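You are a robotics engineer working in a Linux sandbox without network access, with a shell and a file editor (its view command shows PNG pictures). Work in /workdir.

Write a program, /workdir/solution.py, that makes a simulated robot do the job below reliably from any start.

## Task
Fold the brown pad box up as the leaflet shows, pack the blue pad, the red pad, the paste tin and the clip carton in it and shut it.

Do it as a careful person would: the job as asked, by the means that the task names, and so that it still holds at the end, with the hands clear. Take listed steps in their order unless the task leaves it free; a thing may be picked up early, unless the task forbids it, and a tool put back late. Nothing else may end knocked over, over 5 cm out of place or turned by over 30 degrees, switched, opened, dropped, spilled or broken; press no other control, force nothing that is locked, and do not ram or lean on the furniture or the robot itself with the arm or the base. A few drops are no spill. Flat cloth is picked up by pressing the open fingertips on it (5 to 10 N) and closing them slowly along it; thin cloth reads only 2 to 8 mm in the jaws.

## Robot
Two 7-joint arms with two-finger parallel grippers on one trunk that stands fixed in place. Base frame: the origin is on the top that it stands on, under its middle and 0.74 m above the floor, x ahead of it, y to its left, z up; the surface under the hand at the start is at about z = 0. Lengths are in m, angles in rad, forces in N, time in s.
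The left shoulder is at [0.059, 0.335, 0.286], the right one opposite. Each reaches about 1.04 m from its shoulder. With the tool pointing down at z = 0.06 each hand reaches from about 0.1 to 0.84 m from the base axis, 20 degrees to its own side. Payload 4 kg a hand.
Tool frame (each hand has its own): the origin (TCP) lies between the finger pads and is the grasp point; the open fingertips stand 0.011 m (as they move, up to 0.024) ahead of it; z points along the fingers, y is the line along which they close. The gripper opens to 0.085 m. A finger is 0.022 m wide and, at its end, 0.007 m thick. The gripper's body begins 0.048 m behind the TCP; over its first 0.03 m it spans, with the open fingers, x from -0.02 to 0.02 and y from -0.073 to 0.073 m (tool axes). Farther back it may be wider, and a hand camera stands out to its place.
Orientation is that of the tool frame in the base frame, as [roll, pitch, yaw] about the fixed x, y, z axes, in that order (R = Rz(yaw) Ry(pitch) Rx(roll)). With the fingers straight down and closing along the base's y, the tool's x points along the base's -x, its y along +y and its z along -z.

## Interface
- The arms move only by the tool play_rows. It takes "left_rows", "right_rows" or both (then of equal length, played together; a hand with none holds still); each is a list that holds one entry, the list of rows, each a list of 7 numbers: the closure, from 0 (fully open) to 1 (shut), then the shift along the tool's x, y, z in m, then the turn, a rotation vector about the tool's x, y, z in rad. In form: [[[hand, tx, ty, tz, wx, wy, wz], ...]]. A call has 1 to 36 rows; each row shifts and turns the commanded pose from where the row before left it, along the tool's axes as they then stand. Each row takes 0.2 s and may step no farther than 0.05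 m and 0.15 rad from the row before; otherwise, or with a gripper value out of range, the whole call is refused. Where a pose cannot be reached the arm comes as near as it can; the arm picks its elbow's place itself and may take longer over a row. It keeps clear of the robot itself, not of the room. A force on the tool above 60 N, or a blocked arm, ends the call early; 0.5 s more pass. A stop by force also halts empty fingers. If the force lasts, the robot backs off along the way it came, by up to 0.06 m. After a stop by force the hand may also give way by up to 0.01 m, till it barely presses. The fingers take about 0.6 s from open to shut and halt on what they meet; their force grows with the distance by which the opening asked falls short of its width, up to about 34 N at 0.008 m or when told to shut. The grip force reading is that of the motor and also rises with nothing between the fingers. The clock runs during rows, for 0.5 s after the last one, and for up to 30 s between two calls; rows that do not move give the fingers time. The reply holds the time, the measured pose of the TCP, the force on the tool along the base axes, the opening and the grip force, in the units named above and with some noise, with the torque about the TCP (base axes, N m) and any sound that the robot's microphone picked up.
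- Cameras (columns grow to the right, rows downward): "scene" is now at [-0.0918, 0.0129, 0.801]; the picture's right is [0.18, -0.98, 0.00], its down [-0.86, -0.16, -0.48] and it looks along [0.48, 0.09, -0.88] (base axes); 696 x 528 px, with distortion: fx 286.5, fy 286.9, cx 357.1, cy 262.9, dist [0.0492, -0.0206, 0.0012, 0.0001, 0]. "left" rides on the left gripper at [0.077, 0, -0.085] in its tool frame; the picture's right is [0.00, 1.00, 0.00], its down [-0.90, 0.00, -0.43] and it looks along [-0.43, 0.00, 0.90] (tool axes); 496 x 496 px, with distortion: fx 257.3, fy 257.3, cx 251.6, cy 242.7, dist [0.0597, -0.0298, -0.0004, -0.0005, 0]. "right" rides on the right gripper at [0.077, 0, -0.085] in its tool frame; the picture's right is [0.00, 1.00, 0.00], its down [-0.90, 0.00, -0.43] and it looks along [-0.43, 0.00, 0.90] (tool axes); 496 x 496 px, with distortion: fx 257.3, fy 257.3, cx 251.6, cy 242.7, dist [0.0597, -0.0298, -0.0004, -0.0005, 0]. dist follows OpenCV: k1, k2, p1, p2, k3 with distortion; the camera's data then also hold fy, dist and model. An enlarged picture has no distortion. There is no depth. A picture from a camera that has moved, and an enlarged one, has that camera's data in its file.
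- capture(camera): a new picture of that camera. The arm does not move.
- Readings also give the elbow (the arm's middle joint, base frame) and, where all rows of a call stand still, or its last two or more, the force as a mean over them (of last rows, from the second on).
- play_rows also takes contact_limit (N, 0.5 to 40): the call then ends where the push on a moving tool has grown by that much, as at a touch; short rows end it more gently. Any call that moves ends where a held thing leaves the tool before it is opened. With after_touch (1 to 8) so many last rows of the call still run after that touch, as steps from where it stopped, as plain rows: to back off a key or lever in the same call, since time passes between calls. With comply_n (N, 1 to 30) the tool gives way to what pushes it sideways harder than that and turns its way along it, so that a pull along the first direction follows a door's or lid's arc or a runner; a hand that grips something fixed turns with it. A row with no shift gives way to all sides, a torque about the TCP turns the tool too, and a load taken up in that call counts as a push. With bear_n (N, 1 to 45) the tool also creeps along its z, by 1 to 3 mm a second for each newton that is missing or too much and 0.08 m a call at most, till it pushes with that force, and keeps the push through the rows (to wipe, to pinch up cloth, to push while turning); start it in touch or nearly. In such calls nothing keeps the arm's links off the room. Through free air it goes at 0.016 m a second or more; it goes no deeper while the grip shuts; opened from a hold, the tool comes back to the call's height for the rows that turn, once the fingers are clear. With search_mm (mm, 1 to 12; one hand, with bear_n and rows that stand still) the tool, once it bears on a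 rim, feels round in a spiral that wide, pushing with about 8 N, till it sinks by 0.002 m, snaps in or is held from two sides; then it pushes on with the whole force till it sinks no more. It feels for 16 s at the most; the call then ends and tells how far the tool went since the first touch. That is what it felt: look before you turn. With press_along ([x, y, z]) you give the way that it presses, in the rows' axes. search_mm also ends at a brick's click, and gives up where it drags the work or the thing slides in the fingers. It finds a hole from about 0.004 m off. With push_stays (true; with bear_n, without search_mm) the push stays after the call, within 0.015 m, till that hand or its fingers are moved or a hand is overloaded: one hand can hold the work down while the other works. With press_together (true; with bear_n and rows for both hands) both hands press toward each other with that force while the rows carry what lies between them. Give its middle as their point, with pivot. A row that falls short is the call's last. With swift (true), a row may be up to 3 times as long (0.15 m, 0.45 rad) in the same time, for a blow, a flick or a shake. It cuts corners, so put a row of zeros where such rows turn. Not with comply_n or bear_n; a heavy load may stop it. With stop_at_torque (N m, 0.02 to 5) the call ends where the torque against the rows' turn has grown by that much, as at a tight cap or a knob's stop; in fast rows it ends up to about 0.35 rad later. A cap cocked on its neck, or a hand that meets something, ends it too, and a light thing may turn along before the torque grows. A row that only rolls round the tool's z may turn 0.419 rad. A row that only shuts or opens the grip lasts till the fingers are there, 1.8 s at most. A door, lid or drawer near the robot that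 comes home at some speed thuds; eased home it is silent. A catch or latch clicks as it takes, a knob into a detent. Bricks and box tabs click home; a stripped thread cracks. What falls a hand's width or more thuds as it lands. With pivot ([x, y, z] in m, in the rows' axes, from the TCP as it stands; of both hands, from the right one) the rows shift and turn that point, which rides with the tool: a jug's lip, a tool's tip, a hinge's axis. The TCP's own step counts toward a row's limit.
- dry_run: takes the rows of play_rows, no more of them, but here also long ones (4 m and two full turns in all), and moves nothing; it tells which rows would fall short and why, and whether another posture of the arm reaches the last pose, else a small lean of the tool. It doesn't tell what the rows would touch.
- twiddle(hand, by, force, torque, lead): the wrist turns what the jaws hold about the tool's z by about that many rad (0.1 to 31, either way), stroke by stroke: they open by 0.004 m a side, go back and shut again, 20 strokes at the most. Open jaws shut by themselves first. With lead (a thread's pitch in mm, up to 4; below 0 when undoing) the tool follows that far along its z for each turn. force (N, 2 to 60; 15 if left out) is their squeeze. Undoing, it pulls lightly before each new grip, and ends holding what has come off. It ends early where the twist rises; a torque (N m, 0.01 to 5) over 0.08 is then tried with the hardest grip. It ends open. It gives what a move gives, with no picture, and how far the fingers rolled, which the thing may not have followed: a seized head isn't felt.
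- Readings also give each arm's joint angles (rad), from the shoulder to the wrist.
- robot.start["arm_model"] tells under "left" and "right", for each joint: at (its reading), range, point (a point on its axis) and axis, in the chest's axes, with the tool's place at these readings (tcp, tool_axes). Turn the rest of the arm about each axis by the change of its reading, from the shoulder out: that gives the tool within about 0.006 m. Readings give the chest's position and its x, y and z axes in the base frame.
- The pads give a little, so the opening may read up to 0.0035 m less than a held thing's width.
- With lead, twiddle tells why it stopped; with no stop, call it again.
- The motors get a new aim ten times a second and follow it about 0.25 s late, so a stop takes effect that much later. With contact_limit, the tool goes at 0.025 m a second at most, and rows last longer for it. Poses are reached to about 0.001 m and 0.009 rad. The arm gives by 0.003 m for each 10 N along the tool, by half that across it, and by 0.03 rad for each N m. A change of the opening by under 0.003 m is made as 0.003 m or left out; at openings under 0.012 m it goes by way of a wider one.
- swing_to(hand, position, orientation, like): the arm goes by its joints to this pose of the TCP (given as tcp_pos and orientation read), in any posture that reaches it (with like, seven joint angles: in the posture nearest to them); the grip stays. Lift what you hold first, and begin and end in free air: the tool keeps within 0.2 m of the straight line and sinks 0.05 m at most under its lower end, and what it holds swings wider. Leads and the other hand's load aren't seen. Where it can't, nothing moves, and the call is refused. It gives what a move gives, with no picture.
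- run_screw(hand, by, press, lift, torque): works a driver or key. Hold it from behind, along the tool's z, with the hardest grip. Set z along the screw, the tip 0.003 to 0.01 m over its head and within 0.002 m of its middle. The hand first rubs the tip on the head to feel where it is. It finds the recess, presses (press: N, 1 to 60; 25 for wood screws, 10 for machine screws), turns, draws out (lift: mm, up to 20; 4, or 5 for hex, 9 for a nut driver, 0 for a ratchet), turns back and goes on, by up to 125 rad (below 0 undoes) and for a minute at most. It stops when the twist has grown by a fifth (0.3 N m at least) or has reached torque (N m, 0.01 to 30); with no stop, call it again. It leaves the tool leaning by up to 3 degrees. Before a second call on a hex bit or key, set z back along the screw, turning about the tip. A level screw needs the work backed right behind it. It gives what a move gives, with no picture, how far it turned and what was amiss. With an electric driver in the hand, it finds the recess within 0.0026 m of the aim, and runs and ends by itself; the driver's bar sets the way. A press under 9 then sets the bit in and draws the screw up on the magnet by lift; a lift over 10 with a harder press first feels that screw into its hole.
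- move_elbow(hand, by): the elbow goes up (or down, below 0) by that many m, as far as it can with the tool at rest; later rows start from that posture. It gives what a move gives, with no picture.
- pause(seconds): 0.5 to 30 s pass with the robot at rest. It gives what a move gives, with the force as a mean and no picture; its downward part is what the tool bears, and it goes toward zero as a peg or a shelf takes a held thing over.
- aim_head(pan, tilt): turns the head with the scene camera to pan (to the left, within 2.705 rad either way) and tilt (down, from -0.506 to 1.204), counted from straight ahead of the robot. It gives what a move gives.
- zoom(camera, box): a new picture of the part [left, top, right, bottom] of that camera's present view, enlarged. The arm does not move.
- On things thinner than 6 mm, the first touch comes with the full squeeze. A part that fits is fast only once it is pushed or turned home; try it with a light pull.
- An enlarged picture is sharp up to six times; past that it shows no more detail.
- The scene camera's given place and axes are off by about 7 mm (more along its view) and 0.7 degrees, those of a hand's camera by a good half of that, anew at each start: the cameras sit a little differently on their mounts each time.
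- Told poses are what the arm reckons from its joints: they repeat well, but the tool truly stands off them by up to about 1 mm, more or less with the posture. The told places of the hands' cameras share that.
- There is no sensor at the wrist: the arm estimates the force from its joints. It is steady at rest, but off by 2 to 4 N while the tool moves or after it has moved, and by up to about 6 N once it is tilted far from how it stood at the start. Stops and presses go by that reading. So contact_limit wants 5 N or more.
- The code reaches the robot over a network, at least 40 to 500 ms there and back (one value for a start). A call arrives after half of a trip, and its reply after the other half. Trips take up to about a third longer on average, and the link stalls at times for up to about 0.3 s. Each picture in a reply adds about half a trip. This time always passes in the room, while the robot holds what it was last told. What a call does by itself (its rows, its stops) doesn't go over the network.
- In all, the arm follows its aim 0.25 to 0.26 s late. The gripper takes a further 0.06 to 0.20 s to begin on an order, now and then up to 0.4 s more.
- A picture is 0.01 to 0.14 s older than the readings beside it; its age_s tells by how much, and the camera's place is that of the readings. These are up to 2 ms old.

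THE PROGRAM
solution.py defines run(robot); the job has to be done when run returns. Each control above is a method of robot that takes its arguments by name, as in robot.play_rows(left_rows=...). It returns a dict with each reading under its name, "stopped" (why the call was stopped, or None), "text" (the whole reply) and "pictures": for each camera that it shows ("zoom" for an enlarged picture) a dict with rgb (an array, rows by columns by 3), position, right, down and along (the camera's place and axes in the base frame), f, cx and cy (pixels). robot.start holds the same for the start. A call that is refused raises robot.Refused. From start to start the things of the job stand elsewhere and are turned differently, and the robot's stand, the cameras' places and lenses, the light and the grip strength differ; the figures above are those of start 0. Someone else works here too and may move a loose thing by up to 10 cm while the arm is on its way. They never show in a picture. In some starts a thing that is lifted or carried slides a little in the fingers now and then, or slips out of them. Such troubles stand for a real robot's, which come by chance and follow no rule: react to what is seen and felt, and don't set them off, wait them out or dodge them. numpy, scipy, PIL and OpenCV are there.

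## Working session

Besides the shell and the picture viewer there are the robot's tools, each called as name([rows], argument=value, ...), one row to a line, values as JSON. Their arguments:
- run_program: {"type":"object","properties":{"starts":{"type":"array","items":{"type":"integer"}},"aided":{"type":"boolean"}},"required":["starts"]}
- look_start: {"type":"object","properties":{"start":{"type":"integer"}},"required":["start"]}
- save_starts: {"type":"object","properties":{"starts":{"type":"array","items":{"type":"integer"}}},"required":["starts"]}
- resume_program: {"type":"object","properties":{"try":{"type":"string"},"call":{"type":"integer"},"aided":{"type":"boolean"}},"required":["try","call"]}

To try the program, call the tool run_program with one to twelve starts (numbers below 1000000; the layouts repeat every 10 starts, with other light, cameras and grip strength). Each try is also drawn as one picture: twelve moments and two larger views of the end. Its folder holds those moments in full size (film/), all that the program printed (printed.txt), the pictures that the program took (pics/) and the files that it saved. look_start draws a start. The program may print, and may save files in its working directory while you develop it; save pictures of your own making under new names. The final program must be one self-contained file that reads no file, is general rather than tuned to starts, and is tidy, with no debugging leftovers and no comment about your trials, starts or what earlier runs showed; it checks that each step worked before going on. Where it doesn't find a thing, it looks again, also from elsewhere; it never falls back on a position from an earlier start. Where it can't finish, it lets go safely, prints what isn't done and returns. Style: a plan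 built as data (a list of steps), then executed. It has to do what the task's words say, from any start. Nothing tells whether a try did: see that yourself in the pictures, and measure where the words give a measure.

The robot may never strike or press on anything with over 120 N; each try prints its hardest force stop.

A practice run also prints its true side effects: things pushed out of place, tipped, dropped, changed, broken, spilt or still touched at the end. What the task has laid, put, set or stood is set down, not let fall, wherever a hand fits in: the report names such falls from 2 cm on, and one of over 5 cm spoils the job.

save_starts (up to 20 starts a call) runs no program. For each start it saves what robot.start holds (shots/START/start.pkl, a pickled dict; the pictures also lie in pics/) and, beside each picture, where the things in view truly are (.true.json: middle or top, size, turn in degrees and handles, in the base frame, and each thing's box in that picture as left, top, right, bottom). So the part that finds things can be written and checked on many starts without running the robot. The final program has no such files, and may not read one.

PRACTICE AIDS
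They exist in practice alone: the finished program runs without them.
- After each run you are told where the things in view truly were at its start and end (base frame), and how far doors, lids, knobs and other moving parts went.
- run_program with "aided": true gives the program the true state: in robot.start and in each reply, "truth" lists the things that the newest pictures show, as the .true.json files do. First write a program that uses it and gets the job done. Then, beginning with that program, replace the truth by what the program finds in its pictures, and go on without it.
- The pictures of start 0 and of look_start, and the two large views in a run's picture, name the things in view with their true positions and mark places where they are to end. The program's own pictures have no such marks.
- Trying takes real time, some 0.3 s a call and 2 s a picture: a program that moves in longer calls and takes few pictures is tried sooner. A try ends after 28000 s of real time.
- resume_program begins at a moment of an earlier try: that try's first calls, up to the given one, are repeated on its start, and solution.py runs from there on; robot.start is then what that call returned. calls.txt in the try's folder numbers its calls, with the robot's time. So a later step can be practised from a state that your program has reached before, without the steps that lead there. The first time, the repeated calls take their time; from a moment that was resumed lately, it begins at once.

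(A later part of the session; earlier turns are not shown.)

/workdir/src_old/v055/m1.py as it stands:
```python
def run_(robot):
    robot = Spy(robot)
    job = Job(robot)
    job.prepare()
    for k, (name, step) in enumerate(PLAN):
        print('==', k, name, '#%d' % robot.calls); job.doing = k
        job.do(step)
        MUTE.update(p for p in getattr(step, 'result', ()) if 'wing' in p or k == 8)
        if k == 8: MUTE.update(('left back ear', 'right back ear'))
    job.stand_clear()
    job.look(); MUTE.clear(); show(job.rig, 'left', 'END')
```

```bash
cd /workdir; cat src/e_job.py src/f_run.py src/m1.py
```

```text
# ---------------------------------------------------------------- the job

def side(name):
    return Crease(name + " side", (0, 0.04, -0.04), 145, 88, carried=(name + " front ear", name + " back ear"), press=25)


def wing(name):
    return Crease(name + " wing", (0, 0.012, -0.012), 160, 97, LID_SPOTS, press=10)


PLAN = [
    ("fold the left side up", side("left")),
    ("fold the right side up", side("right")),
    ("turn the left front ear in", Ear("left front ear", 150)),
    ("turn the right front ear in", Ear("right front ear", 150)),
    ("turn the left back ear in", Ear("left back ear", 165)),
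    ("turn the right back ear in", Ear("right back ear", 165)),
    ("crease the top of the front wall", Crease("rim", (0, 0.03, -0.03), 140, 64, carried=("inner", "front"), edge=20)),
    ("raise the front wall", RaiseFront()),
    ("roll it over the ears till its tabs sit in the slots", Pinch()),
    ("fold the left wing of the lid up", wing("left")),
    ("fold the right wing of the lid up", wing("right")),
    ("fold the tuck of the lid up", Crease("tuck", (0, 0.04, -0.04, 0.075, -0.075), 105, 41, TUCK_SPOTS, edge=21)),
    ("raise the back wall", RaiseBack()),
    ("pack the blue pad", Pack("blue pad", 0.045, False, (-0.028, -0.054))),
    ("pack the red pad", Pack("red pad", 0.045, False, (-0.028, 0.054))),
    ("pack the paste tin", Pack("paste tin", 0.044, True, (0.0235, 0.055))),
    ("pack the clip carton", Pack("clip carton", 0.07, True, (0.0235, -0.035))),
    ("shut the lid", Close()),
]


def around(point, radius):
    return point + radius * np.array([AHEAD, LEFT, -AHEAD, -LEFT])


class Job:
    """What is known of the box and the things, and how each kind of step is done and checked."""

    def __init__(self, robot):
        self.rig = Rig(robot)
        self.eyes = Eyes(self.rig)
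        self.box, self.firm, self.views = ORIGIN, {}, []
        self.things, self.packed = {}, {}
        self.places, self.place = {}, None

    # ------------------------------------------------------------ looking

    def glance(self, guesses=({},), loose=(), cameras=CAMERAS, least=0.55):
        """Follow the box from where the arms stand, from each guess at its folds; the loose creases may stand anyhow.

        Gives the best fit and those that do about as well, or none if the pictures do not show the box clearly."""
        boxes = [self.box.folded(guess) for guess in guesses]
        views = self.views = self.eyes.look(np.vstack([box.points() for box in boxes]), cameras)
        note(self, views, 'look', loose)  #D
        fits = [track(box, views, self.firm) for box in boxes]
        if loose:
            fits += [align(unfolded(fit, views, loose), views, self.firm) for fit in fits]
        scores = np.array([evidence(fit, views) for fit in fits])
        check(self, fits[scores.argmax()], views, loose, fits, scores)  #D
        fits = [fits[n] for n in np.argsort(-scores) if scores[n] > scores.max() - 15]
        if clearness(fits[0], views) < least:
            return []
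        self.box = fits[0]
        return fits

    def face_box(self):
        self.eyes.face(self.box.at(-0.05, 0))

    def look(self, guesses=({},), loose=()):
        """Find the box: where it was, then with the arms out of the way, then with its folds sprung back, then anywhere."""
        for attempt in range(5):
            if attempt:
                self.stand_clear(room=0.05 * attempt)
            if attempt > 1:
                loose = tuple(name for name in PANELS if name in loose or self.box.folds[name] > 8 and name not in self.firm)
            if attempt > 2:
                self.box = discover(self.box, self.eyes.panorama(0.4 * (attempt - 3)), self.firm)
                self.face_box()
            fits = self.glance(guesses, loose)
            if fits:
                return fits
        raise Failed("the box is not to be seen")

    def sighting(self, name, views, expected, radius, least=0.55):
        """The thing where the pictures show it on the bench, within a radius of the expected place and at its height; or None."""
        found = [(score, thing) for score, thing in recognise(name, views, expected, radius) if self.rig.bench.support(thing.at) > -0.1]
        check_thing(self, name, views, found, expected, radius)  #D
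        return found[0][1] if found and found[0][0] > least else None

    def spot(self, name, views, expected=ANYWHERE, radius=0.65):
        """The same for a thing that may lie on the board or lower."""
        thing = self.sighting(name, views, at_height(expected, 0.007), radius, CLOSE_UP)
        if thing is None:
            return None
        floor = 0.012 if self.rig.bench.board[Bench.cells(thing.at)[:2]] or not self.rig.bench.board.any() else 0.002
        return self.sighting(name, views + [self.eyes.closeup(around(thing.at, 0.07))], at_height(thing, floor), 0.03)

    def seek(self, name):
        """Find a thing: near where it was, then with the arms out of the way, then anywhere on the bench."""
        last = self.things[name]
        for attempt in range(4):
            if attempt:
                self.stand_clear(last.at, 0.06 * attempt)
            if attempt > 1:
                thing = self.spot(name, self.eyes.panorama(0.4 * (attempt - 2)))
                self.face_box()
            else:
                thing = self.spot(name, self.eyes.look(around(last.at, 0.13), CAMERAS), last, 0.15 + 0.05 * attempt)
            if thing:
                self.things[name] = thing
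                return
        raise Failed(f"the {name} is not to be seen")

    def look_round(self):
        """Find the box, the things and the clear part of the bench; the arms go out of the way if one is not seen."""
        rig, eyes = self.rig, self.eyes
        for attempt, offset in enumerate((0, 0.4, -0.3)):
            if attempt:
                self.stand_clear(0.3 * AHEAD, 0.1 * attempt)
            views = eyes.panorama(offset)
            note(self, views, 'round', ())  #D
            box = eyes.learn(discover(ORIGIN, views, self.firm), views)
            views = [eyes.read(view.picture, "scene") for view in views]
            rig.bench = survey(views, rig.shape(), np.zeros(GROUND.shape[:2], bool))
            self.things = {name: self.spot(name, views) for name in LOOKS}
            self.box = box or ORIGIN
            if box and all(self.things.values()) and self.glance(cameras=("scene",)):
                rig.bench = survey(views, rig.shape(), board_under(self.things.values()))
                return
        raise Failed("the box or one of the things is not to be seen")

    def calibrate(self, hands):
        """Look at the flat blank from two opposite sides, which shows how the cameras sit on their mounts."""
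        rig = self.rig
        menu = make_menu([Option(6 * norm(np.add(spot, (0.03, 0))), [Pose([*spot, 0.2] + 0.03 * level(a), tool_axes(-UP, level(a)), 0.0)], None, a)
                          for spot in grid((-0.1, -0.03, 0.04, 0.1), (-0.07, 0, 0.07)) for a in np.arange(12) * np.pi / 6])

        def cost(couple):
            a, b = couple
            return a.cost + b.cost + 2 * np.cos(a.option.place - b.option.place) + 0.1 * np.abs(a.joints - b.joints).max()

        for _ in range(3):
            self.face_box()
            views = []
            for hand in hands:
                found = ways(rig.arms, hand, placed(menu, self.box), rig.bench, rig.joints(hand))
                for way in min(itertools.combinations(found[:150], 2), key=cost, default=()):
                    if rig.take_places([way], self.obstacles()):
                        views.append(self.eyes.view(hand))
            self.stand_clear()
            views += self.eyes.look(self.box.points(), ("scene",))
            note(self, views, 'calib', ())  #D
            box = self.eyes.learn(self.box, views)
            if box:
                self.box = box
                check(self, box, views)  #D
                return
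            self.look()
        raise Failed("the cameras do not agree on where the box lies")

    def obstacles(self):
        return self.box.standing()

    # ------------------------------------------------------------ choosing

    def teams(self, stroke, menus, box, count=1, now=False, tried=()):
        """The cheapest ways to do a stroke, as (cost, worker, helper); now counts in the travel from the present postures."""
        rig, found = self.rig, []

        def ways_of(hand, menu, most):
            return ways(rig.arms, hand, placed(menu, box), rig.bench, rig.joints(hand) if now else None, most, tried)

        for hand, other in OTHER.items():
            workers = ways_of(hand, menus[0], 80 if now else 30)
            if len(menus) == 1:
                found += [(way.cost, way) for way in workers]
            elif workers:
                found += pairs(workers, ways_of(other, menus[1], 300), stroke, count)
        return sorted(found, key=lambda team: team[0])[:count]

    def carries(self, pack, box, tried=()):
        """The ways to take a thing to the tray, the cheapest first."""
        rig, found = self.rig, []
        for hand in HANDS:
            found += ways(rig.arms, hand, pack.menu(rig.arms, hand, rig.bench, self.things, box), rig.bench, rig.joints(hand), tried=tried)
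        return sorted(found, key=lambda way: way.cost)

    def roomy_places(self, swept):
        """The present place, then those where the blank lies on the bench and its flaps clear the robot, with a penalty for each."""
        bench, arms = self.rig.bench, self.rig.arms.values()
        places = np.array([self.box.place, *itertools.product(CELLS[24:-24:2], CELLS[16:-16:2], rad(np.arange(-180, 180, 15)))])
        body, flat = (np.vstack([ORIGIN.spread(name, PANELS[name].outline) for name in names]) for names in (("base", "lid"), PANELS))
        places = places[bench.support(scattered(body, places)).min(1) > 0.01]
        margin = bench.margin(scattered(flat, places)).min(1)
        places, margin = places[margin > 0.012], margin[margin > 0.012]
        swept = np.unique(np.round(swept / 0.03), axis=0) * 0.03
        room = to_capsules(scattered(swept, places), 0, MAST + [arm.column for arm in arms])
        far = np.max([norm(places[:, :2] - arm.shoulder[:2], axis=1) for arm in arms], 0)
        penalty = 6 * np.maximum(1 - room / 0.14, 0) ** 2 + 3 * np.maximum(1 - margin / 0.06, 0) ** 2 + 10 * np.maximum(far - 0.65, 0)
        order = np.argsort(penalty + 2 * apart(places, self.box.place))
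        order = order[room[order] > 0.03][:300]
        here = penalty[order][apart(places[order], self.box.place) == 0]
        return np.vstack([self.box.place, places[order]]), np.append(here.min(initial=np.inf), penalty[order])

    def awkwardness(self, step, box, menus):
        """How much more a step costs at a place than where there is plenty of room."""
        found = [team[0] for team in self.teams(step, menus, box)] if menus else [way.cost for way in self.carries(step, box)]
        return max(min(found, default=np.inf) - step.fair, 0)

    def choose_places(self, first, shunned=()):
        """Choose a place for the box at each step from this one on, so that all have room and it is seldom moved.

        The cheapest sequence is found from hopeful guesses, which are replaced by true costs along it till none is left."""
        steps = [step for _, step in PLAN]
        steps = steps[steps.index(first):]
        states = [ORIGIN.folded(self.box.folds)]
        for step in steps:
            states.append(states[-1].folded(step.result))
        menus = [step.menus(state) for step, state in zip(steps, states)]
        places, penalty = self.roomy_places(np.vstack([step.swept(state) for step, state in zip(steps, states)]))
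        distance = apart(places[:, None], places)
        moves = np.where(distance > 0, 1.2 + 5 * distance, 0)
        standing = np.tile(penalty / len(PLAN), (len(steps), 1))
        standing[0] += sum(6 * np.exp(-(apart(places, place) / 0.05) ** 2) for place in shunned)
        extra, known = np.zeros(standing.shape), np.zeros(standing.shape, bool)
        trouble, checked = np.ones(len(steps)), set()
        count = 0; t0 = time.time()  #D
        while True:
            total, sources = np.where(np.arange(len(places)), np.inf, 0), []
            for k in range(len(steps)):
                through = total[:, None] + moves * (1 if len(states[k].standing()) else 0.4)
                sources.append(through.argmin(0))
                total = through.min(0) + extra[k] + standing[k]
            if not np.isfinite(total.min()):
                raise Failed("there is no room to work on the box")
            path = [total.argmin()]
            for source in sources[:0:-1]:
                path.insert(0, source[path[0]])
            doubts = [k for k, n in enumerate(path) if not known[k, n]]
            tows = [(k, a, b) for k, (a, b) in enumerate(zip([0] + path, path))
                    if a != b and (k, a, b) not in checked and len(states[k].standing())]
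            if tows:
                k, a, b = tows[0]
                checked.add(tows[0])
                if self.course(states[k].moved(places[a]), places[b])[1] > 0.003:
                    moves += 3 * np.exp(-(distance[a, :, None] ** 2 + distance[b] ** 2) / 0.06 ** 2) * (distance > 0)
                    moves[a, b] += 30
                    print('   no tow', k, places[a], places[b])  #D
            elif doubts:
                k = max(doubts, key=trouble.__getitem__)
                n = path[k]
                cost = self.awkwardness(steps[k], states[k].moved(places[n]), menus[k])
                extra[k] = np.where(known[k], extra[k], np.maximum(extra[k], min(cost, 4) * np.exp(-(distance[n] / 0.05) ** 2)))
                extra[k, n], known[k, n] = cost + cost ** 2 / 4, True
                trouble[k] += 0.3 * (min(cost, 8) - trouble[k])
                count += 1  #D
            else:
                print('places', total.min(), count, len(places), '%.0fs' % (time.time() - t0), extra[range(len(path)), path].round(1))  #D
                for k, n in enumerate(path): (k == 0 or n != path[k - 1]) and print('   from', k, places[n] * [1, 1, 57.3])  #D
                self.places.update(zip(steps, places[path]))
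                self.place = self.places[first]
                return

    # ------------------------------------------------------------ doing

    def course(self, box, goal):
        """Places that lead the box to a goal, and by how much it comes too near to something on the way."""
        rig, here, shape = self.rig, box.place, box.moved(ORIGIN.place)
        rim = np.vstack([shape.spread(name, panel.outline) for name, panel in PANELS.items()])
        standing = np.unique(np.round(shape.standing() / 0.02), axis=0) * 0.02
        middles = np.array([[0.0, 0, 0], [-0.1, 0, 0]])
        posts = MAST[:-1] + [arm.column for arm in rig.arms.values()]

        def room(places):
            free = to_capsules(scattered(standing, places), 0.02, posts) if len(standing) else 1
            return np.minimum(np.minimum(rig.bench.margin(scattered(rim, places)).min(-1) - 0.02, free),
                              rig.bench.support(scattered(middles, places)).min(-1) - 0.06)

        spin = wrap(goal[2] - here[2])
        goals = [np.append(goal[:2], here[2] + a) for a in (spin, spin - 2 * np.pi * np.sign(spin))[:1 + (abs(spin) > 2)]]
        path = np.linspace(here, goals[0], 25)
        least = min(room(path[[0, -1]]).min(), 0)
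        if room(path).min() < least - 0.002:
            path = min((detour(here, (here + end) / 2, end, room, np.array([1, 1, 0.2]), 24) for end in goals),
                       key=lambda found: found[1])[0]
        return path, least - room(path).min() - 0.005

    def slide(self):
        """Bring the box to the place chosen for the work, in as few legs as the arms' reach allows.

        Once the lid is up, the sides cannot be pinched any more and the box stays where it is."""
        kind = Tow if len(self.box.standing()) else Slide
        for _ in range(8):
            if apart(self.box.place, self.place) < kind.tolerance or self.box.folds["back"] > 60:
                return
            course, found = self.course(self.box, self.place)[0], []
            for share in (24, 18, 12, 6):
                stroke = kind(self.box, course[:share + 1:3])
                found += [(cost + (24 - share) / 3, course[share], stroke, team)
                          for cost, *team in self.teams(stroke, stroke.menus(self.box), self.box, 2, True)]
                if any(entry[0] < (30 - share) / 3 for entry in found):
                    break
            for c_, goal, stroke, team in sorted(found, key=lambda entry: entry[0])[:5]:
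                print('slide', self.box.place, '->', goal, [(w.hand, w.option.place) for w in team], '%.1f' % c_)  #D
                hands = self.take_up(stroke, team)
                if hands:
                    if apart(self.box.place, course[0]) < 0.012:
                        if self.attempt(stroke, *hands):
                            self.box = self.box.moved(goal)
                        self.look()
                    break
            else:
                return

    def take_up(self, stroke, team):
        """Bring the hands over the box and look at it from there; gives the hands, if the arms can go on."""
        hands = [Hand(self, way) for way in team]
        if self.rig.take_places(team[::-1], self.obstacles()) and self.rig.reaches(stroke.rehearsal(*hands)):
            if self.glance():
                return hands
            self.look()
        return None

    def attempt(self, step, hand, *others):
        """Go through a step and lift the hands; tells whether nothing got in its way."""
        try:
            step.perform(hand, *others)
            return True
        except (Stuck, self.rig.robot.Refused) as trouble:
            print(f"  {trouble}")
            step.let_go(hand)
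            return False
        finally:
            self.rig.rise(hand.name, OTHER[hand.name])

    def stand_clear(self, point=None, room=0.02):
        """Take both arms away from the box, or from a point, and out of the head's sight of it."""
        points = self.box.points()[::12] if point is None else around(point * [1, 1, 0], 0.06)
        sight = np.linspace(points, MAST[-1][0], 8)[:-2].reshape(-1, 3)
        for hand in HANDS * 2:
            self.rig.stand_aside(hand, sight, self.obstacles(), room)

    def approach(self, stroke, tried):
        """Bring both hands over the box for a stroke; ways like those tried before are shunned."""
        shunned = []
        for attempt in range(12):
            if attempt in (4, 8):
                shunned += [self.box.place, self.place]
                self.choose_places(stroke, shunned)
            if apart(self.box.place, self.place) > (0.02 if attempt else 0.03):
                self.slide()
            planned = self.box.place
            found = self.teams(stroke, stroke.menus(self.box), self.box, 3, True, tried)
            print('  costs', ['%.1f' % f[0] for f in found])  #D
            if not found or found[0][0] > stroke.fair + 2.5 and not attempt:
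                continue
            _, *team = found[0]
            print('  ', *['%s z%s x%s %s c%.1f' % (w.hand, w.option.axes[:, 2].round(2), w.option.axes[:, 0].round(1), w.option.place, w.cost) for w in team])  #D
            hands = self.take_up(stroke, team)
            if apart(self.box.place, planned) > 0.015:
                continue
            tried += team
            if hands:
                return hands
        raise Failed("the arms find no way to the box")

    def fold(self, stroke):
        """Do a stroke, and again till the box shows its result."""
        tried = []
        for _ in range(5):
            hands = self.approach(stroke, tried)
            guesses = [{**self.box.folds, **outcome} for outcome in stroke.outcomes()]
            self.attempt(stroke, *hands)
            fits = self.glance(guesses, stroke.moving)
            if len({stroke.done(fit.folds) for fit in fits}) != 1:
                self.stand_clear()
                fits = self.look(guesses, stroke.moving)
            show(self.rig, hands[0].name, 'REST')  #D
            for fit in fits:
                if stroke.done(fit.folds):
                    self.box = fit.folded(stroke.locks)
                    self.firm.update(stroke.locks)
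                    return
            print('   AGAIN')  #D
        raise Failed("the card does not stay as it should")

    def fetch(self, pack, tried):
        """Bring a hand over a thing and look at it from there; gives the hand, if nothing has been moved meanwhile."""
        rig, place, planned = self.rig, self.box.place, self.things[pack.name]
        pack.choose_spot(self.packed)
        for way in self.carries(pack, self.box, tried)[:6]:
            print('  ', way.hand, '%.1f' % way.cost, pack.spot)  #D
            tried.append(way)
            if rig.take_places([way], self.obstacles()) and rig.reaches({way.hand: way.option.keys[1:]}):
                self.glance(cameras=("scene", way.hand))
                thing = self.sighting(pack.name, self.views[-1:], planned, 0.02, CLOSE_UP)
                if not thing or apart(self.box.place, place) > 0.015 or np.cos(2 * (thing.heading - planned.heading)) < 0.8 and not pack.round:
                    return None
                self.things[pack.name] = thing
                return Hand(self, way)
        if not pack.done(in_box(self.box, planned), {}):
            self.place = self.box.place + np.append(0.05 * unit(self.box.at(0, 0) - planned.at)[:2], 0)
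        return None

    def pack(self, pack):
        """Take a thing to the tray, and again till it is seen to lie there; the box makes way if no hand can get at it.

        What has slipped into the tray is taken again and set down, if the fingers fit round it."""
        tried, doubts = [], 0
        for _ in range(12):
            self.things.update({name: on_bench(self.box, thing) for name, thing in self.packed.items()})
            self.packed.pop(pack.name, None)
            self.seek(pack.name)
            thing = in_box(self.box, self.things[pack.name])
            if pack.done(thing, self.packed):
                if not doubts:
                    print('   packed', thing.at, '%.0f' % np.rad2deg(thing.heading))  #D
                    self.packed[pack.name] = thing
                    return
                doubts -= 1
            if apart(self.box.place, self.place) > 0.03:
                self.slide()
            hand = self.fetch(pack, tried)
            if hand:
                doubts = 0 if self.attempt(pack, hand, self.things[pack.name]) else 1
            self.look()
        raise Failed(f"the {pack.name} does not come to lie in the tray")

    def prepare(self):
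        """Find everything, and bring the blank to where there is room to fold it."""
        self.look_round()
        self.calibrate(("left",))
        self.choose_places(PLAN[0][1])
        self.slide()
        self.calibrate(HANDS)

    def do(self, step):
        """Do a step of the plan; the things are looked at once more before the lid hides them."""
        self.place = self.places[step]
        if isinstance(step, Close):
            for pack in [other for other in self.places if isinstance(other, Pack)]:
                self.pack(pack)
        (self.fold if isinstance(step, Stroke) else self.pack)(step)

    def leave(self):
        """Let go of everything and take the hands away."""
        self.rig.rise(*HANDS)
        if self.rig.bench:
            self.stand_clear()


def run(robot):
    job = Job(robot)
    remaining = list(PLAN)
    try:
        job.prepare()
        while remaining:
            job.do(remaining[0][1])
            print("Done:", remaining.pop(0)[0])
    except (Failed, robot.Refused) as trouble:
        print(f"Stopped, for {trouble}.")
        print("Not done:", "; ".join(name for name, _ in remaining))
    job.leave()
def run_(robot):
    job = Job(Spy(robot)); JOB.append(job)
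    job.prepare()
    go_on(job, 0)
```

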